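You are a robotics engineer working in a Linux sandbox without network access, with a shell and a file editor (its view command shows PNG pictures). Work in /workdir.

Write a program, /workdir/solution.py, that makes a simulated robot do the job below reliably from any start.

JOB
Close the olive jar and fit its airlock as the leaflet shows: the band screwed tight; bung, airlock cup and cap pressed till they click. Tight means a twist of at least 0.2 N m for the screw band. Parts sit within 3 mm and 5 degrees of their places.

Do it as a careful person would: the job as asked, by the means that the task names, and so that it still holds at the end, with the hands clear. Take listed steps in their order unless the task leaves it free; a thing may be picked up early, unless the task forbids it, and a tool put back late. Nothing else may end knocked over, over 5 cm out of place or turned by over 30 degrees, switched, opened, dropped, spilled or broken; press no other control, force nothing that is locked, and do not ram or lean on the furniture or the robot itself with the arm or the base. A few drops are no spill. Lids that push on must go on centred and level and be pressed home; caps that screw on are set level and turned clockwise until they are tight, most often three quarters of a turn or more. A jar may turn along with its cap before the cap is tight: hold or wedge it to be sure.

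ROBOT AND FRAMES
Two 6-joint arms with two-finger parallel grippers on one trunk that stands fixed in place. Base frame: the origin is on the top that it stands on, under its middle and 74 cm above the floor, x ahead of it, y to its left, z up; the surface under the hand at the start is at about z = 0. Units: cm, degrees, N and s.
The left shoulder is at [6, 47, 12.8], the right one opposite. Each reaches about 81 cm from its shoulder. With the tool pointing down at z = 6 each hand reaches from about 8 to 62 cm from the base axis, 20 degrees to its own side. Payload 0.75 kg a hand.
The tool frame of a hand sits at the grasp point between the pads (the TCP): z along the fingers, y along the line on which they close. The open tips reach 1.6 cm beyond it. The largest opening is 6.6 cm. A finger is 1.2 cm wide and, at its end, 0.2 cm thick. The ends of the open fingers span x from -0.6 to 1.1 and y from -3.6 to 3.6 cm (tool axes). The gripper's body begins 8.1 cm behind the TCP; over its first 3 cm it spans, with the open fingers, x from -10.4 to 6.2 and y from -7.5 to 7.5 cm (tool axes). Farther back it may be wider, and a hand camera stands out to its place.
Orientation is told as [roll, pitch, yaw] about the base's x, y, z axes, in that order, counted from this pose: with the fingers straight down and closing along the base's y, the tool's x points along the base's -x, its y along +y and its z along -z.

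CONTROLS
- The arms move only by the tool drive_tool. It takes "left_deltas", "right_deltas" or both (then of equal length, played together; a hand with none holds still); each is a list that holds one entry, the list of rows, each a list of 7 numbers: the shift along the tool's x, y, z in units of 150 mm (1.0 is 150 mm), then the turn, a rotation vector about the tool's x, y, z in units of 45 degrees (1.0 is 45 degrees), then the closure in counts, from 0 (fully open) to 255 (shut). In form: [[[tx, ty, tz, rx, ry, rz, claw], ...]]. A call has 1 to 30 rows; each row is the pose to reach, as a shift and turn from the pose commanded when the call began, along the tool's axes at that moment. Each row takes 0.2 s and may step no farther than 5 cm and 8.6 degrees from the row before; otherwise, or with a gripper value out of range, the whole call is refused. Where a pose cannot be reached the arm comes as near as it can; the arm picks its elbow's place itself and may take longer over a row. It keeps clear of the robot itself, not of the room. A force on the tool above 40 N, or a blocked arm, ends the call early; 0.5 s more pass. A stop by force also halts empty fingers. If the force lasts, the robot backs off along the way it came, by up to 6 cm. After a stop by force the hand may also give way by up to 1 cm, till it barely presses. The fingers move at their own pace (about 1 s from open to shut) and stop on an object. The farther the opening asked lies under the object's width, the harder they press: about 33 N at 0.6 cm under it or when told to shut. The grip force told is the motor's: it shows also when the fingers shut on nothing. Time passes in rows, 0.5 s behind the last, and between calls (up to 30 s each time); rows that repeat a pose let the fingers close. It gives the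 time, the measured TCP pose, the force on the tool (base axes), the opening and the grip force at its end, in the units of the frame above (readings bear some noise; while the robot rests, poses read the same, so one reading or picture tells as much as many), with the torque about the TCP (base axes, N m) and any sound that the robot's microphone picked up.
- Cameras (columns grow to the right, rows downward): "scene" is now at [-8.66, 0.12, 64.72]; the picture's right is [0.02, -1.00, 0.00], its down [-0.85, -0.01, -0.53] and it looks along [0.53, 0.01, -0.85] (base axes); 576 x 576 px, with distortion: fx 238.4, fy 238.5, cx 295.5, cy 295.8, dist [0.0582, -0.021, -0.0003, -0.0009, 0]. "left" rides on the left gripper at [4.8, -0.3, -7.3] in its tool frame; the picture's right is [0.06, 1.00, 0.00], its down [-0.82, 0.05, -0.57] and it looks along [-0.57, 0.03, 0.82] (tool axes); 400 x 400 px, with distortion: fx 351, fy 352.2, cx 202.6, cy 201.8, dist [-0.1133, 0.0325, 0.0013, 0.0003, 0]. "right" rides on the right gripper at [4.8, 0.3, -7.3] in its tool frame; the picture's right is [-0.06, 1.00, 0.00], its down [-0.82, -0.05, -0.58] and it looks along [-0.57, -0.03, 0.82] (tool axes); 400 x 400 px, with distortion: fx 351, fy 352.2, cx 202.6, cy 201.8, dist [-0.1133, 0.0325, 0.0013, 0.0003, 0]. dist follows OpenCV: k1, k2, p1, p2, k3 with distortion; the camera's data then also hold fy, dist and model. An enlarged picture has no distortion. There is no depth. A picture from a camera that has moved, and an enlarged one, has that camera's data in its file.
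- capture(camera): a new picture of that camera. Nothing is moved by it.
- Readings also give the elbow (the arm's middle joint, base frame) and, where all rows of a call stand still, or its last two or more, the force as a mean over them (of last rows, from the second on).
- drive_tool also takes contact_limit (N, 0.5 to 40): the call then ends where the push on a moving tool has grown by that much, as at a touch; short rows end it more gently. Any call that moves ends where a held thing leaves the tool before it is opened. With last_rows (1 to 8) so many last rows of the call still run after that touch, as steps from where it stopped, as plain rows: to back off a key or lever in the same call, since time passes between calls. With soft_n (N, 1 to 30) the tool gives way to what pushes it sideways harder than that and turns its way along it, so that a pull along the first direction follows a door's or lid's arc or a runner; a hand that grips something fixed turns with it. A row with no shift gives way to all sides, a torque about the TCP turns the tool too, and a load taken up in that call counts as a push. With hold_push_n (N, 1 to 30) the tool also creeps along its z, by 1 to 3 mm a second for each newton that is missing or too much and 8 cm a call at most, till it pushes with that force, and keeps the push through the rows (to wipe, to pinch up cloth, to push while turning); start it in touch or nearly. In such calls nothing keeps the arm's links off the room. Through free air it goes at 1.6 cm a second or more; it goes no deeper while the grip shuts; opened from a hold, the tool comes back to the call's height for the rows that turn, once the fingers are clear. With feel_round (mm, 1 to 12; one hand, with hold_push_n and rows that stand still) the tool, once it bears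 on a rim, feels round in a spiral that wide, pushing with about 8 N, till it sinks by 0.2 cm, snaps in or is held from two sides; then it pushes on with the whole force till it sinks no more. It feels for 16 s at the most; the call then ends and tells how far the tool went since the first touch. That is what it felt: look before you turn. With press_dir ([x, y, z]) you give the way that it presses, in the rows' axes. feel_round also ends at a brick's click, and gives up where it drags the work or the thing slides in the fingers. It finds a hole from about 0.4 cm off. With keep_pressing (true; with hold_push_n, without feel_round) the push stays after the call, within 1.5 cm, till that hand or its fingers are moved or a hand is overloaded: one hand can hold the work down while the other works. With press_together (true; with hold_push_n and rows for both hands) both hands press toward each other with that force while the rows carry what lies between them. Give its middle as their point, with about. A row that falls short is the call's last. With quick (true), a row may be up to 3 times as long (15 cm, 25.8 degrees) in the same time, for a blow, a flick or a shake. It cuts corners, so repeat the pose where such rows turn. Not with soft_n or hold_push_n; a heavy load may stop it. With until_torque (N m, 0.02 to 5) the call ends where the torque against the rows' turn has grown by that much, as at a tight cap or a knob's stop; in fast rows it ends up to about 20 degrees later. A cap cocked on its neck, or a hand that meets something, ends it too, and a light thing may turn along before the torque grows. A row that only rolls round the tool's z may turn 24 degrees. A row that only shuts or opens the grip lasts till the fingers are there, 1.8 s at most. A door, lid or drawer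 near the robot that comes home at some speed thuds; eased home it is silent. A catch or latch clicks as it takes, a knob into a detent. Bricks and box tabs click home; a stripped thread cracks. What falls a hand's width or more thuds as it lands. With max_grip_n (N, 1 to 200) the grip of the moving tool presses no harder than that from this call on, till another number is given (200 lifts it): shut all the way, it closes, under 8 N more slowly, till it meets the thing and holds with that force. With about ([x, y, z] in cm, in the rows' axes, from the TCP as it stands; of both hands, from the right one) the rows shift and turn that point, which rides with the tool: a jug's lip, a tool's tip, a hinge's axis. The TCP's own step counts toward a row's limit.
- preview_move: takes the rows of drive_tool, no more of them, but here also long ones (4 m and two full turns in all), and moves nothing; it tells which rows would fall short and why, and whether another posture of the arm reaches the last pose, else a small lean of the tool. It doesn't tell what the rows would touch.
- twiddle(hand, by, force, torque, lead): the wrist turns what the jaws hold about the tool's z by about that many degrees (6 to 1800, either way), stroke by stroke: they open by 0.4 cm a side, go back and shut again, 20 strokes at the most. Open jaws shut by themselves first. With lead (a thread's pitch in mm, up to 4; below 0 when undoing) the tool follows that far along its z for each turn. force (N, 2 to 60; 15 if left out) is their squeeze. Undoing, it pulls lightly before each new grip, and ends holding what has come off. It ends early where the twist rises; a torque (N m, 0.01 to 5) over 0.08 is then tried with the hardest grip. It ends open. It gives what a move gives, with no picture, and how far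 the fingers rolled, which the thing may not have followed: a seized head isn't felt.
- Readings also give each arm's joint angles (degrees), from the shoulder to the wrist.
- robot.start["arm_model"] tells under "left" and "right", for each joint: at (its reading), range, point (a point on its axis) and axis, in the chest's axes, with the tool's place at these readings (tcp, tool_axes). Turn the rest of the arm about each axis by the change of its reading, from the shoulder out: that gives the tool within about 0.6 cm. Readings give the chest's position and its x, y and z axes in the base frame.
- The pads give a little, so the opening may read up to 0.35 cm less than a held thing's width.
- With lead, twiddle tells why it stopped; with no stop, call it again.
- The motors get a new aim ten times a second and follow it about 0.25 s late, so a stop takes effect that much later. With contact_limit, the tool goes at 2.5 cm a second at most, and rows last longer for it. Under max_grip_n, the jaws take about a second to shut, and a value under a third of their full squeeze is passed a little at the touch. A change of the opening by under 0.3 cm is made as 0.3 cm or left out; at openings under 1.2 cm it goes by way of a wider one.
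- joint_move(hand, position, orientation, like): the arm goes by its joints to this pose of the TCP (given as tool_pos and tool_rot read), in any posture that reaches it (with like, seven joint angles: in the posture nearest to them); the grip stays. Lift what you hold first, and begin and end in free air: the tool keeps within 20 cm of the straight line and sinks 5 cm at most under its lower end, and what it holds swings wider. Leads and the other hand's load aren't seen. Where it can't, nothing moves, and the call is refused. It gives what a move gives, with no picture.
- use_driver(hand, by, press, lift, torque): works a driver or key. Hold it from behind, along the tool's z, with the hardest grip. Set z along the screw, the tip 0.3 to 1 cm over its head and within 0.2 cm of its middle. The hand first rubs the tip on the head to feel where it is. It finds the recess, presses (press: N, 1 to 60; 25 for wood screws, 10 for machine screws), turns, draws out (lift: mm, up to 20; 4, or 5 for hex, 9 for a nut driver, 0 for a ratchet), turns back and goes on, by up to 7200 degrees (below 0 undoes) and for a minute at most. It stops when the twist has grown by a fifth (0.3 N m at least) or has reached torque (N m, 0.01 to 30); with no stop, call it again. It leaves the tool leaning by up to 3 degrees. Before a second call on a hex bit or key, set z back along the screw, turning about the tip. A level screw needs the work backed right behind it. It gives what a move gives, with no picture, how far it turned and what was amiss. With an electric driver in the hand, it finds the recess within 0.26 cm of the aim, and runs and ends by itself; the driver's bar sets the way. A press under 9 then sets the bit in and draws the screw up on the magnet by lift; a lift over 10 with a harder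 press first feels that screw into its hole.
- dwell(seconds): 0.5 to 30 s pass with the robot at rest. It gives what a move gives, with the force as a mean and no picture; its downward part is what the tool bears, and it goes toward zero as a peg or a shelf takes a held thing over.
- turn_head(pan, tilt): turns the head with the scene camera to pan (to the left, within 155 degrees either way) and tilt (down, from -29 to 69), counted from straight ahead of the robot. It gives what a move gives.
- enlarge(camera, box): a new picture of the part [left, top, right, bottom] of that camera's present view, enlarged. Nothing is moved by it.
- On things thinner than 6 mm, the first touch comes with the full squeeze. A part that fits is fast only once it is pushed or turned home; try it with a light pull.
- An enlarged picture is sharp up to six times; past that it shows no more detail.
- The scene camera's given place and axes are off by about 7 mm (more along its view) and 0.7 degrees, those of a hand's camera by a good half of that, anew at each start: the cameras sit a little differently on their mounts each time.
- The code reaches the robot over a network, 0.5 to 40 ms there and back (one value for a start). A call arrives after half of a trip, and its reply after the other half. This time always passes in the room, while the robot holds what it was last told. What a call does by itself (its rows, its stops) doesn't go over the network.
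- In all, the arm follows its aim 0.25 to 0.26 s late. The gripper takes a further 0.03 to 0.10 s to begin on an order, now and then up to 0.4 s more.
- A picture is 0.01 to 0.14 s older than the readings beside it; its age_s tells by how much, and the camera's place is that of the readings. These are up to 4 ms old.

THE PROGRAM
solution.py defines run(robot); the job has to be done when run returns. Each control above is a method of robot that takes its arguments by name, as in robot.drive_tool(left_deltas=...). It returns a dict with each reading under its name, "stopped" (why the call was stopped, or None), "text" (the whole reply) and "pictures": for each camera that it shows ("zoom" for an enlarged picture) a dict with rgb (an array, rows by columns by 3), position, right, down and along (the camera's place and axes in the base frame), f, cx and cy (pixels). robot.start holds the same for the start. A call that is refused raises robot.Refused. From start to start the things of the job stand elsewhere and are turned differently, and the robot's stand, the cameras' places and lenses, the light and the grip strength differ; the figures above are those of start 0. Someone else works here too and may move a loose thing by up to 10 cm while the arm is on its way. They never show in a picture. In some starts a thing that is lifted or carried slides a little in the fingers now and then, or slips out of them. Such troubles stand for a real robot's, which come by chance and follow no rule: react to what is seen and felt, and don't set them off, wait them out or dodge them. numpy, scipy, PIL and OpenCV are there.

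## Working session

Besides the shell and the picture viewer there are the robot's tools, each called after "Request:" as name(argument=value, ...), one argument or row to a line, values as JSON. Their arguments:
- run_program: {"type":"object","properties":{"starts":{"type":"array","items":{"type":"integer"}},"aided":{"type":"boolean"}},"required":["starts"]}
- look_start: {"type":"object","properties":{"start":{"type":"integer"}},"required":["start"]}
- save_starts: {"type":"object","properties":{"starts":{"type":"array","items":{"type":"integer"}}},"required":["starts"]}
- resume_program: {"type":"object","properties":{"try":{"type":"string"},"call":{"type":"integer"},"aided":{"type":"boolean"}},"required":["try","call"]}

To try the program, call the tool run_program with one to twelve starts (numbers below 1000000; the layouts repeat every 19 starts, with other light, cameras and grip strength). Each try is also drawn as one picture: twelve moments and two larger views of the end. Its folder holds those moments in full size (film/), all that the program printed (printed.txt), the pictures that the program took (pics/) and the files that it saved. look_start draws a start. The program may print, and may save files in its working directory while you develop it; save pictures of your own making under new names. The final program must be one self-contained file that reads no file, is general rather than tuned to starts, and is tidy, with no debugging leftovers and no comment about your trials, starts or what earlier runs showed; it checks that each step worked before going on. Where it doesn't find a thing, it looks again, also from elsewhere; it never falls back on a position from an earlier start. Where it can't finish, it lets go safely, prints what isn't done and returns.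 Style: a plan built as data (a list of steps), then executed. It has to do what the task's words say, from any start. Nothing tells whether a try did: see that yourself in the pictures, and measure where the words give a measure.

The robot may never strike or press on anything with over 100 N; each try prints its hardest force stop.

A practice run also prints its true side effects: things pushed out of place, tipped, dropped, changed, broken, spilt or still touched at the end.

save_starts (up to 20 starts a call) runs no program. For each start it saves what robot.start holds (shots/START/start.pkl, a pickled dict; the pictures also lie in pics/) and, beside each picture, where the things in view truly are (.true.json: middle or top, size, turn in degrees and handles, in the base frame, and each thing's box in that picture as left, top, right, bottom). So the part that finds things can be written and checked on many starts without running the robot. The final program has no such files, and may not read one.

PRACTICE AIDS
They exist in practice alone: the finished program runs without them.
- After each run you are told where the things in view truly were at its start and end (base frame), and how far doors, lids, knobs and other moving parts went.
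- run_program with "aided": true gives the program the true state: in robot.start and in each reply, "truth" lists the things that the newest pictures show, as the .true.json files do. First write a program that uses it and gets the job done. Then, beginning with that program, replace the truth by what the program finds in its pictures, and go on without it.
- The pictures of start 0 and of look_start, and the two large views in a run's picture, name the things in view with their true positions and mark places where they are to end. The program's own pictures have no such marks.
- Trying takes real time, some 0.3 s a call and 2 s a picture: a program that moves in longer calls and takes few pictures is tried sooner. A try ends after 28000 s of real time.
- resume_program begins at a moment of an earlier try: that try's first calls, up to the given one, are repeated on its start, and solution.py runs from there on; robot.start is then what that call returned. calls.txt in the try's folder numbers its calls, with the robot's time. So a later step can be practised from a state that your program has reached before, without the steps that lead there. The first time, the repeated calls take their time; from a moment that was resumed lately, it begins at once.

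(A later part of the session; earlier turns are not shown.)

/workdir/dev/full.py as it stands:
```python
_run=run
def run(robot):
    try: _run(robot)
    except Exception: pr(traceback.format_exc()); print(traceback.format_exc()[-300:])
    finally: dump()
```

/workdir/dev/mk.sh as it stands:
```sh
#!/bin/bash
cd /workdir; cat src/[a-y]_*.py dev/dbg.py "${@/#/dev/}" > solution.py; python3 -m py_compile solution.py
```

```bash
cd /workdir; grep -B75 -A25 "TROUBLE the right arm does not" runs/071_start301/log.txt | cut -c1-180; echo; grep -B30 -A6 "TROUBLE the cup is not" runs/071_start309/log.txt | cut -c1-180
```

```text
[316 586] bear 2.20 0.0 went [ 0.07  0.18 -0.52] F [1.2, 3.4, 13.7]
[317 586]   fit#189 cup moved [0.06 0.11 0.02] turn [-4.44  1.71 -0.  ] at [25.35  5.35 21.25] sup 0.77 fill 1.00 rel [ 0.15  0.65 -0.02]
[317 586]   fit#190 cup moved [0.06 0.1  0.02] turn [-4.51  1.73 -0.  ] at [25.35  5.35 21.25] sup 0.76 fill 1.00 rel [ 0.16  0.68 -0.02]
[317 586]   fit#191 cup moved [-0.16 -0.41 -0.11] turn [ 2.96 -1.16  0.  ] at [25.11  4.8  21.17] sup 0.58 fill 0.99 rel [ 1.01  2.82 -0.16]
[317 586]   fit#192 cup moved [0.23 0.56 0.16] turn [-11.42   4.71   0.08] at [25.53  5.89 21.29] sup 0.49 fill 1.00 rel [-0.6  -1.66 -0.03]
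[317 586]   fit#193 cup moved [-0.21 -0.53  0.11] turn [ 7.1  -3.04  0.12] at [25.    4.45 21.47] sup 0.49 fill 0.99 rel [ 2.09  5.93 -0.75]
[317 586]   fit#194 cup moved [-0.14 -0.22  0.11] turn [-2.48  0.31 -0.32] at [25.62  6.13 21.45] sup 0.24 fill 0.96 rel [-3.75 -8.95 -2.03]
[317 586]   fit#195 cup moved [ 0.18  0.49 -0.12] turn [-1.21  0.2   0.19] at [25.03  4.57 21.78] sup 0.30 fill 0.98 rel [ 4.67 12.56 -4.45]
[317 586]   fit#196 cup moved [-0.45  0.28  0.3 ] turn [-1.21 -0.02 -0.41] at [25.51  7.17 21.95] sup 0.22 fill 0.95 rel [ -5.31 -14.43  -5.1 ]
[317 586]   fit#197 bung moved [ 0.08 -0.08  0.03] turn [ 0.17  0.11 -0.  ] at [25.27  5.25  1.54] sup 0.97 fill 0.90 rel [0.04 0.16 0.  ]
[317 586] GAUGE cup held [0.04 0.16 1.81] slant 2.4 sup 0.77 w 3.5
[319 591] align right cup
[322 595]    TRUE cup [-0.9 -1.7 23.3] tilt 1
[322 595]   fit#198 cup moved [-0.02  0.01  0.02] turn [ 0.39 -0.13 -0.  ] at [24.49  3.53 21.47] sup 0.76 fill 1.00 
[322 595]   fit#199 cup moved [-0.02  0.01  0.02] turn [ 0.4  -0.13 -0.  ] at [24.49  3.54 21.47] sup 0.76 fill 1.00 
[322 595]   fit#200 cup moved [-0.16 -0.26  0.07] turn [ 4.42 -2.3   0.12] at [24.3   3.03 21.57] sup 0.51 fill 1.00 
[322 595]   fit#201 cup moved [ 0.01 -0.17 -0.08] turn [0.85 1.27 0.35] at [24.62  3.88 21.39] sup 0.42 fill 0.99 
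[322 595]   fit#202 cup moved [-0.08 -0.04 -0.02] turn [ 2.39 -1.61  0.31] at [24.16  2.67 21.68] sup 0.37 fill 1.00 
[322 595]   fit#203 cup moved [-0.69 -1.67  0.22] turn [-0.78  0.9   0.28] at [24.13  2.77 21.79] sup 0.42 fill 0.96 
[322 595]   fit#204 cup moved [ 0.06  0.39 -0.3 ] turn [ 0.77 -1.21  0.71] at [24.12  2.57 21.78] sup 0.29 fill 0.98 
[322 595]   fit#205 cup moved [-0.07  0.64  0.55] turn [-1.98 -1.26 -1.59] at [25.1   5.47 22.37] sup 0.27 fill 0.99 
[322 595]   fit#206 bung moved [ 0.15 -0.18  0.13] turn [ 0.16 -0.13  0.  ] at [25.42  5.15  1.64] sup 0.91 fill 0.80 rel [-0.88 -1.56  0.  ]
[324 600]    TRUE cup [ 0.   0.  23.7] tilt 1
[324 600]   fit#207 cup moved [0.01 0.01 0.  ] turn [ 0.01 -0.01  0.  ] at [25.46  5.16 21.73] sup 0.79 fill 1.00 
[324 600]   fit#208 cup moved [0.01 0.01 0.  ] turn [ 0.01 -0.01  0.  ] at [25.46  5.16 21.73] sup 0.79 fill 1.00 
[324 600]   fit#209 cup moved [-0.13 -0.26  0.06] turn [ 4.2  -2.22  0.16] at [25.27  4.66 21.84] sup 0.47 fill 1.00 
[324 600]   fit#210 cup moved [-0.03  0.12 -0.03] turn [-6.91  1.11 -0.37] at [25.55  5.34 21.64] sup 0.57 fill 0.99 
[324 600]   fit#211 cup moved [-0.1  -0.25  0.03] turn [ 5.24 -2.08  0.06] at [25.12  4.26 21.95] sup 0.39 fill 1.00 
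[324 600]   fit#212 cup moved [-0.57 -1.47  0.04] turn [ 2.2  -0.68  0.09] at [25.29  4.76 21.98] sup 0.50 fill 0.95 
[324 600]   fit#213 cup moved [ 0.09  0.39 -0.31] turn [ 0.79 -1.2   0.71] at [25.1   4.23 22.04] sup 0.32 fill 0.99 
[324 600]   fit#214 cup moved [-0.05 -0.82 -0.33] turn [1.76 1.73 1.89] at [25.79  5.87 21.86] sup 0.36 fill 0.92 
[324 600]   fit#215 bung moved [ 0.05  0.   -0.05] turn [0.   0.01 0.  ] at [25.42  5.09  1.58] sup 0.96 fill 0.91 rel [0.04 0.07 0.  ]
[325 606] bear 2.16 0.0 went [-0.09  0.05 -0.46] F [0.0, -1.6, 1.1]
[326 606]    TRUE cup [-0.1  0.1 23.2] tilt 1
[326 606]   fit#216 cup moved [-0.03  0.    0.02] turn [-0.23 -0.03  0.  ] at [25.33  5.19 21.29] sup 0.79 fill 1.00 rel [ 0.09  0.06 -0.  ]
[326 606]   fit#217 cup moved [-0.03  0.    0.02] turn [-0.24 -0.03  0.  ] at [25.33  5.19 21.29] sup 0.79 fill 1.00 rel [ 0.09  0.06 -0.  ]
[326 606]   fit#218 cup moved [-0.01 -0.02 -0.01] turn [ 2.25 -0.35 -0.11] at [25.18  4.84 21.34] sup 0.57 fill 0.99 rel [ 1.7   3.73 -0.36]
[326 606]   fit#219 cup moved [0.07 0.25 0.09] turn [-12.39   4.55  -0.04] at [25.33  5.2  21.29] sup 0.79 fill 1.00 rel [ 0.09  0.06 -0.  ]
[326 606]   fit#220 cup moved [-0.17 -0.42  0.1 ] turn [ 8.61 -2.99 -0.11] at [25.    4.35 21.48] sup 0.42 fill 0.99 rel [ 2.56  6.2  -0.88]
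[326 606]   fit#221 cup moved [ 0.05  0.04 -0.06] turn [-7.66  2.82 -0.03] at [25.61  5.77 21.17] sup 0.30 fill 0.98 rel [-2.3  -6.22 -0.92]
[326 606]   fit#222 cup moved [0.11 0.46 0.11] turn [ 1.49 -1.17  0.48] at [25.02  4.39 21.97] sup 0.32 fill 1.00 rel [ 4.63 12.65 -4.42]
[326 606]   fit#223 cup moved [ 0.2  -0.22  0.07] turn [ 1.93 -0.34  0.3 ] at [26.1   6.51 21.83] sup 0.36 fill 0.98 rel [ -5.25 -14.09  -5.13]
[326 606]   fit#224 bung moved [ 0.   -0.01  0.02] turn [ 0.07 -0.06  0.  ] at [25.44  5.1   1.6 ] sup 0.97 fill 0.89 rel [-0.09  0.11  0.  ]
[326 606] GAUGE cup held [-0.1   0.11  1.79] slant 0.5 sup 0.79 w 3.5
[328 611] align right cup
[331 615]    TRUE bung [-0.1 -0.1 18.4] tilt 0; cup [-0.8 -1.9 23.5] tilt 1
[331 615]   fit#225 cup moved [ 0.03 -0.01 -0.01] turn [ 0.01  0.08 -0.  ] at [24.76  3.23 21.6 ] sup 0.76 fill 1.00 
[331 615]   fit#226 cup moved [ 0.03 -0.01 -0.01] turn [ 0.01  0.08 -0.  ] at [24.76  3.23 21.6 ] sup 0.76 fill 1.00 
[331 615]   fit#227 cup moved [-0.12 -0.28  0.05] turn [ 4.4  -2.14  0.09] at [24.57  2.75 21.7 ] sup 0.50 fill 1.00 
[331 615]   fit#228 cup moved [-0.02  0.1  -0.06] turn [-5.52  0.5  -0.34] at [24.88  3.5  21.51] sup 0.45 fill 0.99 
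[331 615]   fit#229 cup moved [-0.18 -0.42  0.07] turn [ 2.67 -0.59 -0.21] at [24.24  2.06 21.92] sup 0.38 fill 1.00 
[331 615]   fit#230 cup moved [-0.56 -1.54  0.05] turn [ 1.95 -0.32  0.2 ] at [24.56  2.77 21.86] sup 0.53 fill 0.96 
[331 615]   fit#231 cup moved [0.12 0.34 0.01] turn [ 1.82 -1.22  0.4 ] at [24.42  2.34 22.2 ] sup 0.31 fill 1.00 
[331 615]   fit#232 cup moved [-0.1  -0.73 -0.29] turn [-2.47 -0.08 -0.8 ] at [25.21  3.79 21.63] sup 0.26 fill 0.94 
[331 615]   fit#233 bung moved [ 0.1  -0.04  0.  ] turn [ 0.15 -0.28  0.  ] at [25.61  5.1   1.58] sup 0.91 fill 0.83 rel [-0.75 -1.81  0.  ]
[335 624]    TRUE cup [ 0.  -0.2 23.6] tilt 1
[335 624]   fit#234 cup moved [ 0.    0.03 -0.  ] turn [ 0.22 -0.09  0.  ] at [25.45  5.04 21.76] sup 0.76 fill 1.00 
[335 624]   fit#235 cup moved [ 0.    0.03 -0.  ] turn [ 0.22 -0.09  0.  ] at [25.45  5.04 21.76] sup 0.76 fill 1.00 
[335 624]   fit#236 cup moved [-0.13 -0.23  0.05] turn [ 4.67 -2.34  0.11] at [25.26  4.57 21.85] sup 0.51 fill 1.00 
[335 624]   fit#237 cup moved [-0.04  0.14 -0.03] turn [-6.25  0.71 -0.38] at [25.55  5.24 21.68] sup 0.51 fill 0.99 
[335 624]   fit#238 cup moved [-0.23 -0.56  0.11] turn [ 8.87 -3.51  0.02] at [25.04  4.02 21.98] sup 0.39 fill 1.00 
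[335 624]   fit#239 cup moved [-0.71 -1.66  0.14] turn [ 1.05 -0.47 -0.03] at [25.13  4.35 22.07] sup 0.48 fill 0.97 
[335 624]   fit#240 cup moved [-0.19 -0.33 -0.04] turn [-2.19  0.05  0.63] at [24.74  3.22 22.47] sup 0.30 fill 1.00 
[335 624]   fit#241 cup moved [-0.29  0.73  0.53] turn [ 0.1  -0.05 -0.01] at [25.7   7.14 22.7 ] sup 0.28 fill 0.99 
[335 624]   fit#242 bung moved [-0.15  0.07  0.04] turn [-0.    0.03  0.  ] at [25.34  5.1   1.61] sup 0.96 fill 0.90 rel [ 0.1  -0.06  0.  ]
[339 634]    TRUE weight [-0.1 -0.1 14.4] tilt 0; cup [-0.1 -0.1 23.7] tilt 1
[339 634]   fit#243 cup moved [ 0.   -0.01 -0.02] turn [-0.09  0.03  0.  ] at [25.27  5.04 21.78] sup 0.76 fill 1.00 
[339 634]   fit#244 cup moved [ 0.   -0.01 -0.02] turn [-0.09  0.03  0.  ] at [25.27  5.04 21.78] sup 0.76 fill 1.00 
[339 634]   fit#245 cup moved [-0.16 -0.31  0.08] turn [ 2.09 -1.36  0.12] at [25.01  4.39 21.95] sup 0.48 fill 1.00 
[339 634]   fit#246 cup moved [-0.07  0.06 -0.09] turn [-4.85 -0.02 -0.4 ] at [25.4   5.31 21.68] sup 0.50 fill 0.99 
[339 634]   fit#247 cup moved [-0.14 -0.17  0.01] turn [ 3.38 -2.09  0.35] at [24.89  4.15 22.01] sup 0.37 fill 1.00 
[339 634]   fit#248 cup moved [-0.68 -1.67  0.11] turn [ 1.   -0.31  0.03] at [24.98  4.38 22.1 ] sup 0.52 fill 0.96 
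[339 634]   fit#249 cup moved [ 0.09  0.38 -0.33] turn [ 0.28 -0.95  0.66] at [24.91  4.1  22.09] sup 0.28 fill 0.99 
[339 634]   fit#250 cup moved [ 0.02 -0.18 -0.  ] turn [ 2.37 -0.2   0.55] at [25.83  6.4  22.32] sup 0.33 fill 0.98 
[339 634]   fit#251 bung moved [ 0.    0.01 -0.04] turn [-0.    0.03  0.  ] at [25.35  5.12  1.57] sup 0.93 fill 0.91 rel [-0.08 -0.08  0.  ]
[339 634] TROUBLE the right arm does not reach its goal
[339 634] start_afresh 8
[342 638]    TRUE cup [-0.1  0.2 25.3] tilt 2
[342 638]   fit#252 cup moved [-0.04 -0.03  0.01] turn [-0.39  0.11  0.  ] at [25.06  5.31 23.38] sup 0.74 fill 1.00 
[342 638]   fit#253 cup moved [-0.05 -0.04  0.01] turn [-0.45  0.13  0.  ] at [25.06  5.31 23.37] sup 0.71 fill 1.00 
[342 638]   fit#254 cup moved [-0.22 -0.42  0.04] turn [ 2.43 -1.16  0.06] at [24.78  4.62 23.49] sup 0.51 fill 1.00 
[342 638]   fit#255 cup moved [-0.02 -0.24 -0.08] turn [1.21 1.11 0.27] at [25.21  5.7  23.29] sup 0.46 fill 0.98 
[342 638]   fit#256 cup moved [-0.34 -0.82  0.24] turn [ 6.5  -2.66  0.09] at [24.56  4.   23.78] sup 0.53 fill 1.00 
[342 638]   fit#257 cup moved [-0.02  0.13 -0.07] turn [-9.59  2.67 -0.4 ] at [25.31  5.91 23.22] sup 0.37 fill 0.97 
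[342 638]   fit#258 cup moved [ 0.01  0.28 -0.41] turn [ 0.98 -1.3   0.79] at [24.7   4.37 23.62] sup 0.26 fill 0.95 
[342 638]   fit#259 cup moved [-0.07 -0.74 -0.27] turn [0.66 0.96 0.86] at [25.51  6.12 23.46] sup 0.34 fill 0.92 
[342 638] set_down right cup
[346 652] STOP stopped in row 8 (right hand): the force on the tool changed by as much as was asked; the commanded pose now lies on the row's line, as far along as the tool got
[350 659]    TRUE seal [ 0.  -0.1 16.3] tilt 0
[351 659]    TRUE lid [-0.1 -0.1 17.2] tilt 0
[352 659]    TRUE band [ 0.   0.  16.2] tilt 0 yaw 66.0
[353 659] SURVEY jar[26.74  5.44]s0:0.89 float[27.33 -7.34]s0:0.97 cap[ 30.19 -39.9 ]s0:0.97 cup[ 10.95 -21.  ]s90:0.93 fix 156
[353 659] put cup
[353 659] take right cup
[355 677]   fit#263 cup moved [-0.99  1.22 -0.02] turn [-0.02  0.51 -0.85] at [  6.45 -19.84   1.81] sup 0.67 fill 0.95 
[355 677]   fit#264 cup moved [-0. -0. -0.] turn [-0.    0.02 -0.  ] at [  6.45 -19.84   1.81] sup 0.64 fill 0.95 
[355 677]   fit#265 cup moved [-0.08 -0.02 -0.62] turn [-0.1   5.2  -0.13] at [  6.46 -19.86   1.93] sup 0.61 fill 0.98 
[355 677]   fit#266 cup moved [-0.09 -0.01 -0.25] turn [-0.05  3.53 -0.08] at [  6.37 -19.85   1.35] sup 0.58 fill 0.96 
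[355 677]   fit#267 cup moved [ 1.68 -0.05 -0.5 ] turn [ 0.03 -1.36 -1.18] at [ 15.15 -19.85   1.4 ] sup 0.48 fill 0.92 
[355 677]   fit#268 cup moved [ 1.65 -0.04 -0.4 ] turn [ 0.08  3.48 -1.  ] at [ 15.12 -19.83   1.63] sup 0.45 fill 0.92 
[355 677]   fit#269 cup moved [ 1.67 -0.01 -0.89] turn [-0.03 -2.58 -0.61] at [ 15.13 -19.78   0.65] sup 0.50 fill 0.93 

[292 526]   fit#151 bung moved [-0.05  0.12  0.1 ] turn [ 1.53  0.08 -0.  ] at [16.82  6.98 17.49] sup 0.95 fill 0.88 rel [ 0.07 -0.62 -0.01]
[292 526]   fit#152 band+lid moved [ 0.01  0.   -0.  ] turn [ 0.46  0.18 -0.  ] at [16.82  6.96  0.3 ] sup 0.92 fill 0.97 rel [-0.06  0.16  0.  ]
[292 526] GAUGE bung free [-0.06  0.16  0.1 ] slant 1.1 sup 0.95 w 3.5
[292 526] click bung
[292 526] come_over bung
[293 529] press right 1.7 8.0
[297 534]    TRUE lid [ 0.   0.1 17.2] tilt 0
[297 534]   fit#153 bung moved [ 0.01  0.12 -0.09] turn [ 1.34  0.22 -0.  ] at [16.87  6.97 17.31] sup 0.93 fill 0.88 
[298 537] bear 1.82 8.0 went [ 0.   -0.01 -1.46] F [-0.9, -0.9, 14.2]
[301 541] come_over bung
[302 544] press right 1.7 11.5
[310 557]    TRUE bung [ 0.   0.1 18.5] tilt 0
[310 557]   fit#154 bung moved [0.   0.12 0.09] turn [ 1.52  0.05 -0.  ] at [16.87  6.97 17.49] sup 0.94 fill 0.88 
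[311 560] bear 1.43 11.5 went [ 0.01 -0.2  -1.26] F [-1.1, 0.0, 16.0]
[314 565] come_over bung
[315 567] press right 1.7 15.0
[320 574]   fit#155 bung moved [-0.    0.19  0.06] turn [ 1.61  0.19 -0.  ] at [16.86  7.04 17.46] sup 0.94 fill 0.88 
[322 577]   fit#156 bung moved [-0.02 -0.03  0.02] turn [ 0.15 -0.01 -0.  ] at [16.84  7.01 17.49] sup 0.95 fill 0.88 
[323 580] TEXT heard: snap
[323 580] bear 1.56 15.0 went [-0.04 -0.19 -1.47] F [-3.2, 0.2, 14.3]
[326 584] put cup
[326 584] take left cup
[329 597]    TRUE bung [ 0.   0.1 18.4] tilt 0
[329 597]   fit#157 cup moved [ 1.19 -0.99  0.29] turn [-0.39  0.39  2.33] at [  2.77 -18.15   2.12] sup 0.05 fill 0.00 
[329 597]   fit#158 cup moved [ 0.24 -2.88  1.18] turn [ 0.5  -0.47 -1.33] at [  2.95 -20.98   3.26] sup 0.13 fill 0.32 
[329 597]   fit#159 cup moved [ 0.22 -2.68  1.62] turn [-0.15  0.23  0.5 ] at [  3.04 -20.83   4.19] sup 0.15 fill 0.30 
[329 597]   fit#160 cup moved [ 0.09 -0.01  0.01] turn [-1.78  1.64 -0.05] at [  2.86 -18.16   1.85] sup 0.06 fill 0.00 
[329 597]   fit#161 cup moved [ 1.35 -0.75  0.32] turn [-1.64  1.5   0.02] at [  8.85 -13.72   2.31] sup 0.15 fill 0.19 
[329 597]   fit#162 cup moved [ 1.11 -2.1   0.73] turn [-0.63  0.54  0.17] at [  8.59 -15.08   3.23] sup 0.18 fill 0.33 
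[329 597]   fit#163 cup moved [ 1.79 -1.34  0.44] turn [-1.12  0.72 -1.97] at [  9.35 -14.42   2.05] sup 0.17 fill 0.25 
[330 597] TROUBLE the cup is not where it was expected
[330 597] start_afresh 8
[338 609] SURVEY jar[16.87  7.08]s0:0.87 float[ 22.47 -11.45]s0:0.97 cap[ 42.89 -21.47]s0:0.97 cup[  2.56 -22.74]s90:0.90 fix 156
[338 609] put cup
[338 609] take right cup
[340 624]   fit#168 cup moved [-0.52 -0.17 -0.1 ] turn [ 2.18 -1.52 -7.45] at [ -0.32 -25.5    1.53] sup 0.78 fill 0.95 
[340 624]   fit#169 cup moved [ 0.   -0.   -0.01] turn [ 0.09 -0.07 -0.18] at [ -0.33 -25.49   1.51] sup 0.79 fill 0.95 
```

```bash
cd /workdir; for p in weight seal lid band bung cup float cap; do echo -n "$p: "; for d in runs/06[78]_* runs/071_*; do echo -n "$(grep -c "align [a-z]* $p" $d/log.txt) "; done; echo; done; grep -h "TROUBLE" runs/06[78]_*/log.txt runs/071_*/log.txt | sed 's/.*TROUBLE//' | sort | uniq -c | sort -rn; grep -A3 -B3 "GAUGE cup held" runs/071_start301/log.txt | grep -v "fit#" | cut -c1-150
```

```text
weight: 1 1 1 1 1 1 1 1 2 1 1 1 1 1 1 1 1 1 1 1 1 1 1 1 1 1 1 1 2 1 1 1 2 1 1 1 
seal: 1 2 1 1 1 1 1 1 1 1 2 1 1 1 1 1 2 1 1 1 1 1 1 1 1 1 2 1 1 1 1 1 1 1 1 1 
lid: 1 1 1 1 1 1 1 1 1 1 1 1 1 1 1 1 1 1 1 1 1 1 1 1 1 1 1 1 1 1 1 1 1 1 1 1 
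band: 1 1 1 1 1 1 1 1 1 1 1 1 1 1 1 1 1 1 1 1 1 1 1 1 1 1 1 1 1 1 1 1 1 1 1 2 
bung: 1 2 1 1 1 6 1 1 1 1 1 1 1 1 1 1 1 1 1 1 1 2 1 1 1 1 1 1 2 1 1 1 1 1 1 1 
cup: 1 1 2 2 1 1 1 2 1 1 1 1 1 1 2 2 3 1 2 1 1 1 1 2 1 2 1 5 1 1 1 2 4 2 1 1 
float: 2 1 1 1 1 2 1 3 1 1 2 1 1 1 1 1 1 1 1 1 2 1 1 2 1 1 1 1 1 1 2 1 2 2 2 1 
cap: 1 1 1 1 1 1 1 1 1 1 1 1 1 1 1 1 1 1 1 1 1 1 2 1 1 1 1 1 1 1 1 1 1 1 1 1 
      8  the seal is not where it was expected
      8  the left arm does not reach its goal
      7  the right arm does not reach its goal
      5  the left hand has lost what it held
      4  the right hand has lost what it held
      3  the cup is not where it was expected
      2  the weight is not where it was expected
      2  the lid is not where it was expected
      2  the jar is not where it was expected
      1  the seal is nowhere to be seen
      1  the cup is nowhere to be seen
      1  the cap does not go into its place
      1  the bung does not go into its place
      1  the band is nowhere to be seen
      1  the band is not where it was expected
      1  the band does not lie in its place
      1  no grasp can seat the cup
[307 570]    TRUE seal [ 0.  -0.1 16.3] tilt 0; cup [ 0.   0.2 23.2] tilt 1
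[307 570] GAUGE cup held [-0.02  0.25  1.82] slant 0.6 sup 0.85 w 3.5
[309 572] align right cup
[312 576]    TRUE lid [-0.1 -0.1 17.2] tilt 0; band [ 0.   0.  16.2] tilt 0 yaw 66.0; cup [-0.8 -1.8 23.6] tilt 1
--
[317 586] GAUGE cup held [0.04 0.16 1.81] slant 2.4 sup 0.77 w 3.5
[319 591] align right cup
[322 595]    TRUE cup [-0.9 -1.7 23.3] tilt 1
--
[326 606] GAUGE cup held [-0.1   0.11  1.79] slant 0.5 sup 0.79 w 3.5
[328 611] align right cup
[331 615]    TRUE bung [-0.1 -0.1 18.4] tilt 0; cup [-0.8 -1.9 23.5] tilt 1
--
[378 723] GAUGE cup held [0.09 0.18 0.55] slant 1.5 sup 0.67 w 3.5
[381 731] in_place cup
[381 731] come_over cup
[384 740]    TRUE bung [-0.1 -0.1 18.4] tilt 0; cup [-0.1 -0.1 21.5] tilt 0
```

```bash
cd /workdir; dev/mk.sh full.py
```

```text
(no output)
```

Request:
run_program(
  starts=[114,133,102,121,108,127,93,94,96,97,98,99],
  aided=true,
)

```text
start 114: the program ran to its end; ended at 902 s after 485 calls; force stops 0; side effects: none; picture: runs/072_start114/film.png
truly, at the start (base frame, cm): olive jar middle [35.8, -1.9, 8.3], turned -153.0 degrees; stoneware weight middle [14.0, -5.2, 1.3], turned -83.0 degrees; rubber seal middle [15.7, 34.1, 0.4], turned 129.0 degrees; lid with a hole middle [29.0, 13.6, 1.1], turned -144.0 degrees; airlock float middle [21.8, 1.8, 1.7], turned -37.0 degrees; screw band middle [36.6, 23.0, 0.9], turned -67.0 degrees; rubber bung middle [25.8, -24.7, 1.3], turned -91.0 degrees; airlock cup middle [19.2, -13.6, 1.8], turned -100.0 degrees; airlock cap middle [26.1, -31.3, 0.6], turned 84.0 degrees; airlock holder middle [30.5, -16.0, 1.1], turned -90.0 degrees; leaflet middle [55.2, 33.4, 13.3], turned -97.0 degrees
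truly, at the end (base frame, cm): olive jar middle [33.0, -1.8, 8.3], turned -159.0 degrees; stoneware weight middle [32.8, -1.7, 14.4], turned -107.0 degrees; lid with a hole middle [33.0, -1.8, 17.2], turned -106.0 degrees; screw band middle [33.0, -1.8, 16.2], turned 81.0 degrees; rubber bung middle [33.0, -1.8, 18.4], turned -88.0 degrees; airlock cup middle [33.0, -1.8, 21.4], turned -118.0 degrees; airlock cap middle [33.0, -1.8, 24.6], turned 120.0 degrees; leaflet middle [55.2, 33.4, 13.3], turned -97.0 degrees; airlock holder middle [30.5, -16.0, 1.1], turned -90.0 degrees
put float: there is no free way for the right arm
done

start 133: the program ran to its end; ended at 888 s after 458 calls; force stops 0; side effects: none; picture: runs/072_start133/film.png
truly, at the start (base frame, cm): olive jar middle [35.8, -1.9, 8.3], turned -153.0 degrees; stoneware weight middle [14.0, -5.2, 1.3], turned -83.0 degrees; rubber seal middle [15.7, 34.1, 0.4], turned 129.0 degrees; lid with a hole middle [28.9, 13.7, 1.1], turned -144.0 degrees; airlock float middle [21.8, 1.8, 1.7], turned -37.0 degrees; screw band middle [36.6, 23.0, 0.9], turned -67.0 degrees; rubber bung middle [25.8, -24.7, 1.3], turned -91.0 degrees; airlock cup middle [19.2, -13.6, 1.8], turned -100.0 degrees; airlock cap middle [26.1, -31.2, 0.6], turned 84.0 degrees; airlock holder middle [30.5, -16.0, 1.1], turned -90.0 degrees; leaflet middle [55.2, 33.4, 13.3], turned -97.0 degrees
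truly, at the end (base frame, cm): olive jar middle [31.4, -1.4, 8.3], turned -162.0 degrees; stoneware weight middle [31.4, -1.3, 14.4], turned -104.0 degrees; lid with a hole middle [31.3, -1.3, 17.2], turned -139.0 degrees; screw band middle [31.4, -1.4, 16.2], turned 79.0 degrees; rubber bung middle [31.3, -1.3, 18.4], turned -97.0 degrees; airlock cup middle [31.3, -1.3, 21.4], turned -116.0 degrees; airlock cap middle [31.3, -1.3, 24.6], turned -32.0 degrees; leaflet middle [55.2, 33.4, 13.3], turned -97.0 degrees; airlock holder middle [30.5, -16.0, 1.1], turned -90.0 degrees
screw band: the right arm does not reach its goal
done

start 102: the program ran to its end; ended at 907 s after 465 calls; force stops 0; side effects: none; picture: runs/072_start102/film.png
truly, at the start (base frame, cm): olive jar middle [40.8, 3.8, 8.3], turned -9.0 degrees; stoneware weight middle [11.8, 16.8, 1.3], turned -127.0 degrees; rubber seal middle [29.3, 24.9, 0.4], turned 34.0 degrees; lid with a hole middle [33.9, 16.0, 1.1], turned 100.0 degrees; airlock float middle [39.1, -27.2, 1.7], turned 174.0 degrees; screw band middle [43.1, 31.6, 0.9], turned -55.0 degrees; rubber bung middle [25.8, -26.7, 1.3], turned 147.0 degrees; airlock cup middle [13.2, -20.2, 1.8], turned 118.0 degrees; airlock cap middle [14.7, -2.7, 0.6], turned -83.0 degrees; airlock holder middle [35.5, -11.0, 1.1], turned -90.0 degrees; leaflet middle [62.9, 25.3, 13.3], turned -98.0 degrees
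truly, at the end (base frame, cm): olive jar middle [39.0, 6.2, 8.3], turned -14.0 degrees; stoneware weight middle [38.9, 6.2, 14.4], turned -101.0 degrees; rubber seal middle [38.9, 6.2, 16.3], turned 22.0 degrees; lid with a hole middle [38.8, 6.2, 17.2], turned 98.0 degrees; screw band middle [39.0, 6.2, 16.2], turned -59.0 degrees; rubber bung middle [38.8, 6.2, 18.4], turned 21.0 degrees; airlock cup middle [38.8, 6.2, 21.4], turned -118.0 degrees; airlock cap middle [38.8, 6.2, 24.7], turned -39.0 degrees; leaflet middle [62.9, 25.3, 13.3], turned -98.0 degrees
put seal: the left hand has lost what it held
put lid: the lid is not where it was expected
done

start 121: the program ran to its end; ended at 820 s after 419 calls; force stops 0; side effects: none; picture: runs/072_start121/film.png
truly, at the start (base frame, cm): olive jar middle [40.8, 3.8, 8.3], turned -9.0 degrees; stoneware weight middle [11.8, 16.8, 1.3], turned -127.0 degrees; rubber seal middle [29.3, 24.9, 0.4], turned 34.0 degrees; lid with a hole middle [33.9, 16.0, 1.1], turned 100.0 degrees; airlock float middle [39.1, -27.2, 1.7], turned 174.0 degrees; screw band middle [43.1, 31.6, 0.9], turned -55.0 degrees; rubber bung middle [25.8, -26.7, 1.3], turned 147.0 degrees; airlock cup middle [13.2, -20.2, 1.8], turned 118.0 degrees; airlock cap middle [14.7, -2.7, 0.6], turned -83.0 degrees; airlock holder middle [35.5, -11.0, 1.1], turned -90.0 degrees; leaflet middle [62.9, 25.3, 13.3], turned -98.0 degrees
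truly, at the end (base frame, cm): olive jar middle [38.9, 6.2, 8.3], turned -16.0 degrees; stoneware weight middle [38.8, 6.2, 14.4], turned -101.0 degrees; rubber seal middle [38.8, 6.3, 16.3], turned 26.0 degrees; lid with a hole middle [38.9, 6.2, 17.2], turned 154.0 degrees; screw band middle [38.9, 6.2, 16.2], turned -42.0 degrees; rubber bung middle [38.9, 6.2, 18.4], turned 23.0 degrees; airlock cup middle [38.9, 6.2, 21.4], turned -120.0 degrees; airlock cap middle [38.9, 6.2, 24.6], turned -23.0 degrees; leaflet middle [62.9, 25.3, 13.3], turned -98.0 degrees
screw band: the left arm does not reach its goal
done

start 108: the program ran to its end; ended at 1028 s after 501 calls; force stops 0; side effects: none; picture: runs/072_start108/film.png
truly, at the start (base frame, cm): olive jar middle [41.7, 5.1, 8.3], turned 17.0 degrees; stoneware weight middle [19.9, -7.4, 1.3], turned 83.0 degrees; rubber seal middle [41.8, 19.4, 0.4], turned -33.0 degrees; lid with a hole middle [26.1, 1.3, 1.1], turned 16.0 degrees; airlock float middle [35.9, -22.2, 1.7], turned -161.0 degrees; screw band middle [31.1, 40.0, 0.9], turned -33.0 degrees; rubber bung middle [54.0, -20.7, 1.3], turned -98.0 degrees; airlock cup middle [26.4, 15.6, 1.8], turned 99.0 degrees; airlock cap middle [16.1, -23.5, 0.6], turned -17.0 degrees; airlock holder middle [35.5, -11.0, 1.1], turned -90.0 degrees; leaflet middle [61.6, 30.4, 13.3], turned -92.0 degrees
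truly, at the end (base frame, cm): olive jar middle [40.7, 5.8, 8.3], turned 13.0 degrees; stoneware weight middle [40.8, 5.6, 14.4], turned 104.0 degrees; lid with a hole middle [40.6, 5.9, 17.2], turned -10.0 degrees; screw band middle [40.7, 5.8, 16.2], turned -92.0 degrees; rubber bung middle [40.6, 5.9, 18.4], turned -142.0 degrees; airlock cup middle [40.6, 5.9, 21.4], turned 100.0 degrees; airlock cap middle [40.6, 5.9, 24.6], turned 23.0 degrees; leaflet middle [61.6, 30.4, 13.3], turned -92.0 degrees
done

start 127: the program ran to its end; ended at 2180 s after 1141 calls; force stops 1, the hardest at 40 N; side effects: none; picture: runs/072_start127/film.png
truly, at the start (base frame, cm): olive jar middle [41.7, 5.1, 8.3], turned 17.0 degrees; stoneware weight middle [19.9, -7.4, 1.3], turned 83.0 degrees; rubber seal middle [41.8, 19.4, 0.4], turned -33.0 degrees; lid with a hole middle [26.1, 1.3, 1.1], turned 16.0 degrees; airlock float middle [35.9, -22.2, 1.7], turned -161.0 degrees; screw band middle [31.1, 40.0, 0.9], turned -33.0 degrees; rubber bung middle [54.0, -20.7, 1.3], turned -98.0 degrees; airlock cup middle [26.4, 15.6, 1.8], turned 99.0 degrees; airlock cap middle [16.1, -23.5, 0.6], turned -17.0 degrees; airlock holder middle [35.5, -11.0, 1.1], turned -90.0 degrees; leaflet middle [61.6, 30.4, 13.3], turned -92.0 degrees
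truly, at the end (base frame, cm): olive jar middle [40.1, 5.8, 8.3], turned 13.0 degrees; stoneware weight middle [40.2, 5.6, 14.4], turned 106.0 degrees; lid with a hole middle [40.2, 5.7, 17.2], turned 8.0 degrees; airlock float middle [35.9, -22.2, 1.7], turned -161.0 degrees; screw band middle [40.1, 5.8, 16.2], turned -90.0 degrees; rubber bung middle [37.9, 60.5, 1.3], turned -95.0 degrees; airlock cup middle [26.4, 15.6, 1.8], turned 99.0 degrees; airlock cap middle [16.1, -23.5, 0.6], turned -17.0 degrees; leaflet middle [61.6, 30.4, 13.3], turned -92.0 degrees; airlock holder middle [35.5, -11.0, 1.1], turned -90.0 degrees
put bung: the left arm stopped in row 1 (left hand): the force on the tool passed its limit at 40 N (the readings are from after the stop); the commanded pose is now the measured one
put bung: the bung is nowhere to be seen
put bung: the bung is nowhere to be seen
put bung: the bung is nowhere to be seen
put bung: the bung is nowhere to be seen
put bung: the bung is nowhere to be seen
put bung: the bung is nowhere to be seen
put bung: the bung is nowhere to be seen
put bung: the bung is nowhere to be seen
put bung: the bung is nowhere to be seen
put bung: the bung is nowhere to be seen
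put bung: the bung is nowhere to be seen
put bung: the bung is nowhere to be seen
put bung: the bung is nowhere to be seen
put bung: the bung is nowhere to be seen
put bung: the bung is nowhere to be seen
put bung: the bung is nowhere to be seen
put bung: the bung is nowhere to be seen
put bung: the bung is nowhere to be seen
put bung: the bung is nowhere to be seen
put bung: the bung is nowhere to be seen
put bung: the bung is nowhere to be seen
put bung: the bung is nowhere to be seen
put bung: the bung is nowhere to be seen
not done: put bung, click bung, put cup, click cup, put float, centre float, put cap, click cap

start 93: the program ran to its end; ended at 2040 s after 918 calls; force stops 0; side effects: none; picture: runs/072_start93/film.png
truly, at the start (base frame, cm): olive jar middle [20.8, 10.0, 8.3], turned -83.0 degrees; stoneware weight middle [0.7, 9.9, 1.3], turned -145.0 degrees; rubber seal middle [20.4, 34.2, 0.4], turned 13.0 degrees; lid with a hole middle [44.3, 16.5, 1.1], turned -162.0 degrees; airlock float middle [27.8, -16.1, 1.7], turned 170.0 degrees; screw band middle [34.2, 12.5, 0.9], turned 12.0 degrees; rubber bung middle [42.8, 4.8, 1.3], turned 128.0 degrees; airlock cup middle [14.9, -13.7, 1.8], turned -88.0 degrees; airlock cap middle [34.5, 2.7, 0.6], turned -92.0 degrees; airlock holder middle [30.5, -6.0, 1.1], turned -90.0 degrees; leaflet middle [41.0, 52.0, 13.3], turned -104.0 degrees
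truly, at the end (base frame, cm): olive jar middle [20.9, 10.1, 8.3], turned -81.0 degrees; lid with a hole middle [20.8, 10.2, 17.2], turned -115.0 degrees; airlock float middle [20.7, 10.1, 22.1], turned -168.0 degrees; screw band middle [20.9, 10.1, 16.2], turned 145.0 degrees; rubber bung middle [20.8, 10.2, 18.4], turned 106.0 degrees; airlock cup middle [20.8, 10.2, 21.4], turned -130.0 degrees; airlock cap middle [20.8, 10.2, 24.6], turned 2.0 degrees; leaflet middle [41.0, 52.0, 13.3], turned -104.0 degrees
put seal: the seal is not where it was expected
put lid: the left hand has lost what it held
put lid: the right arm does not reach its goal
put lid: the lid is not where it was expected
put lid: the lid is nowhere to be seen
put lid: the lid is not where it was expected
put lid: the lid is not where it was expected
put lid: the lid is not where it was expected
put lid: the lid is nowhere to be seen
put lid: the lid is not where it was expected
put lid: the lid does not lie in its place
put cup: the place of the cup is not to be seen
put cup: the place of the cup is not to be seen
done

start 94: the program ran to its end; ended at 783 s after 407 calls; force stops 0; side effects: none; picture: runs/072_start94/film.png
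truly, at the start (base frame, cm): olive jar middle [23.5, 8.9, 8.3], turned -70.0 degrees; stoneware weight middle [35.7, 3.2, 1.3], turned 142.0 degrees; rubber seal middle [24.8, 24.4, 0.4], turned 44.0 degrees; lid with a hole middle [20.5, 43.9, 1.1], turned 96.0 degrees; airlock float middle [50.3, -15.1, 1.7], turned 168.0 degrees; screw band middle [33.1, 35.6, 0.9], turned 3.0 degrees; rubber bung middle [14.9, -22.6, 1.3], turned 126.0 degrees; airlock cup middle [35.6, 19.1, 1.8], turned 167.0 degrees; airlock cap middle [43.4, -16.1, 0.6], turned 16.0 degrees; airlock holder middle [30.5, -6.0, 1.1], turned -90.0 degrees; leaflet middle [55.3, 41.2, 13.3], turned -81.0 degrees
truly, at the end (base frame, cm): olive jar middle [23.5, 8.9, 8.3], turned -70.0 degrees; lid with a hole middle [23.4, 9.0, 17.2], turned -36.0 degrees; screw band middle [23.5, 8.9, 16.2], turned 128.0 degrees; rubber bung middle [23.4, 9.0, 18.4], turned -39.0 degrees; airlock cup middle [23.4, 9.0, 21.4], turned 111.0 degrees; airlock cap middle [23.4, 9.0, 24.6], turned 70.0 degrees; leaflet middle [55.3, 41.2, 13.3], turned -81.0 degrees
put lid: the left arm does not reach its goal
done

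start 96: the program ran to its end; ended at 987 s after 535 calls; force stops 0; side effects: none; picture: runs/072_start96/film.png
truly, at the start (base frame, cm): olive jar middle [28.0, 5.3, 8.3], turned -153.0 degrees; stoneware weight middle [41.1, 17.2, 1.3], turned -14.0 degrees; rubber seal middle [14.6, 14.7, 0.4], turned 10.0 degrees; lid with a hole middle [20.1, 35.6, 1.1], turned -76.0 degrees; airlock float middle [31.3, -20.0, 1.7], turned 24.0 degrees; screw band middle [35.9, 27.4, 0.9], turned -48.0 degrees; rubber bung middle [16.6, -4.5, 1.3], turned 22.0 degrees; airlock cup middle [42.1, -32.5, 1.8], turned -156.0 degrees; airlock cap middle [40.7, 1.5, 0.6], turned 9.0 degrees; airlock holder middle [35.5, -11.0, 1.1], turned -90.0 degrees; leaflet middle [56.6, 26.9, 13.3], turned -90.0 degrees
truly, at the end (base frame, cm): olive jar middle [27.3, 5.7, 8.3], turned -158.0 degrees; stoneware weight middle [27.3, 5.8, 14.4], turned 9.0 degrees; lid with a hole middle [27.2, 5.7, 17.2], turned 118.0 degrees; screw band middle [27.3, 5.7, 16.2], turned 87.0 degrees; rubber bung middle [27.2, 5.7, 18.4], turned -44.0 degrees; airlock cup middle [27.2, 5.7, 21.4], turned 85.0 degrees; airlock cap middle [27.2, 5.7, 24.6], turned 159.0 degrees; leaflet middle [56.6, 26.9, 13.3], turned -90.0 degrees
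put band: the band is not where it was expected
put cup: the right hand has lost what it held
put cup: the right arm does not reach its goal
put float: the left hand has lost what it held
done

start 97: the program ran to its end; ended at 838 s after 440 calls; force stops 0; side effects: none; picture: runs/072_start97/film.png
truly, at the start (base frame, cm): olive jar middle [28.8, -4.4, 8.3], turned -92.0 degrees; stoneware weight middle [10.5, 6.9, 1.3], turned 84.0 degrees; rubber seal middle [19.1, 23.4, 0.4], turned -59.0 degrees; lid with a hole middle [43.6, 2.6, 1.1], turned 43.0 degrees; airlock float middle [29.1, -16.4, 1.7], turned -14.0 degrees; screw band middle [32.6, 16.7, 0.9], turned 0.0 degrees; rubber bung middle [46.8, -14.0, 1.3], turned 47.0 degrees; airlock cup middle [21.3, 5.3, 1.8], turned -85.0 degrees; airlock cap middle [17.5, -9.9, 0.6], turned 17.0 degrees; airlock holder middle [35.5, -21.0, 1.1], turned -90.0 degrees; leaflet middle [61.9, 25.5, 13.3], turned -89.0 degrees
truly, at the end (base frame, cm): olive jar middle [28.9, -5.1, 8.3], turned -100.0 degrees; stoneware weight middle [28.7, -5.1, 14.4], turned -23.0 degrees; lid with a hole middle [28.8, -5.0, 17.2], turned 53.0 degrees; screw band middle [28.9, -5.1, 16.2], turned 152.0 degrees; rubber bung middle [28.8, -5.0, 18.4], turned 88.0 degrees; airlock cup middle [28.8, -5.0, 21.4], turned 106.0 degrees; airlock cap middle [28.8, -5.0, 24.6], turned -5.0 degrees; airlock holder middle [35.5, -21.0, 1.1], turned -90.0 degrees; leaflet middle [61.9, 25.5, 13.3], turned -89.0 degrees
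put lid: the lid is not where it was expected
done

start 98: the program ran to its end; ended at 761 s after 423 calls; force stops 0; side effects: none; picture: runs/072_start98/film.png
truly, at the start (base frame, cm): olive jar middle [30.0, 2.2, 8.3], turned 95.0 degrees; stoneware weight middle [27.4, 18.5, 1.3], turned -40.0 degrees; rubber seal middle [18.6, 24.5, 0.4], turned 110.0 degrees; lid with a hole middle [10.9, 8.9, 1.1], turned 177.0 degrees; airlock float middle [17.8, 3.7, 1.7], turned -43.0 degrees; screw band middle [22.5, 35.8, 0.9], turned -10.0 degrees; rubber bung middle [23.0, -27.5, 1.3], turned 99.0 degrees; airlock cup middle [7.6, -15.1, 1.8], turned 94.0 degrees; airlock cap middle [23.4, -20.8, 0.6], turned -115.0 degrees; airlock holder middle [20.5, -11.0, 1.1], turned -90.0 degrees; leaflet middle [47.2, 36.7, 13.3], turned -103.0 degrees
truly, at the end (base frame, cm): olive jar middle [30.0, 2.2, 8.3], turned 95.0 degrees; stoneware weight middle [30.1, 2.2, 14.4], turned -50.0 degrees; lid with a hole middle [30.0, 2.1, 17.2], turned -174.0 degrees; screw band middle [30.0, 2.2, 16.2], turned -112.0 degrees; rubber bung middle [30.0, 2.1, 18.4], turned 108.0 degrees; airlock cup middle [30.0, 2.1, 21.4], turned -134.0 degrees; airlock cap middle [30.0, 2.1, 24.6], turned -103.0 degrees; leaflet middle [47.2, 36.7, 13.3], turned -103.0 degrees
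done

start 99: the program ran to its end; ended at 1221 s after 645 calls; force stops 0; side effects: none; picture: runs/072_start99/film.png
truly, at the start (base frame, cm): olive jar middle [24.5, 10.4, 8.3], turned 9.0 degrees; stoneware weight middle [24.0, 27.7, 1.3], turned 175.0 degrees; rubber seal middle [9.1, 25.2, 0.4], turned -80.0 degrees; lid with a hole middle [38.2, 8.9, 1.1], turned 15.0 degrees; airlock float middle [13.2, -20.2, 1.7], turned -71.0 degrees; screw band middle [28.1, 36.6, 0.9], turned 87.0 degrees; rubber bung middle [15.6, -10.1, 1.3], turned 3.0 degrees; airlock cup middle [35.4, -18.6, 1.8], turned -22.0 degrees; airlock cap middle [23.3, -32.5, 0.6], turned 102.0 degrees; airlock holder middle [30.5, -6.0, 1.1], turned -90.0 degrees; leaflet middle [56.2, 28.3, 13.3], turned -91.0 degrees
truly, at the end (base frame, cm): olive jar middle [24.4, 10.6, 8.3], turned 7.0 degrees; stoneware weight middle [24.2, 10.7, 14.4], turned 155.0 degrees; lid with a hole middle [24.4, 10.6, 17.2], turned -36.0 degrees; screw band middle [24.4, 10.6, 16.2], turned -143.0 degrees; rubber bung middle [24.4, 10.6, 18.4], turned 9.0 degrees; airlock cup middle [24.4, 10.6, 21.4], turned -122.0 degrees; airlock cap middle [24.4, 10.6, 24.6], turned 162.0 degrees; leaflet middle [56.2, 28.3, 13.3], turned -91.0 degrees
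put lid: no hand can bring the lid to a better place
put lid: the lid does not go into its place
done
```

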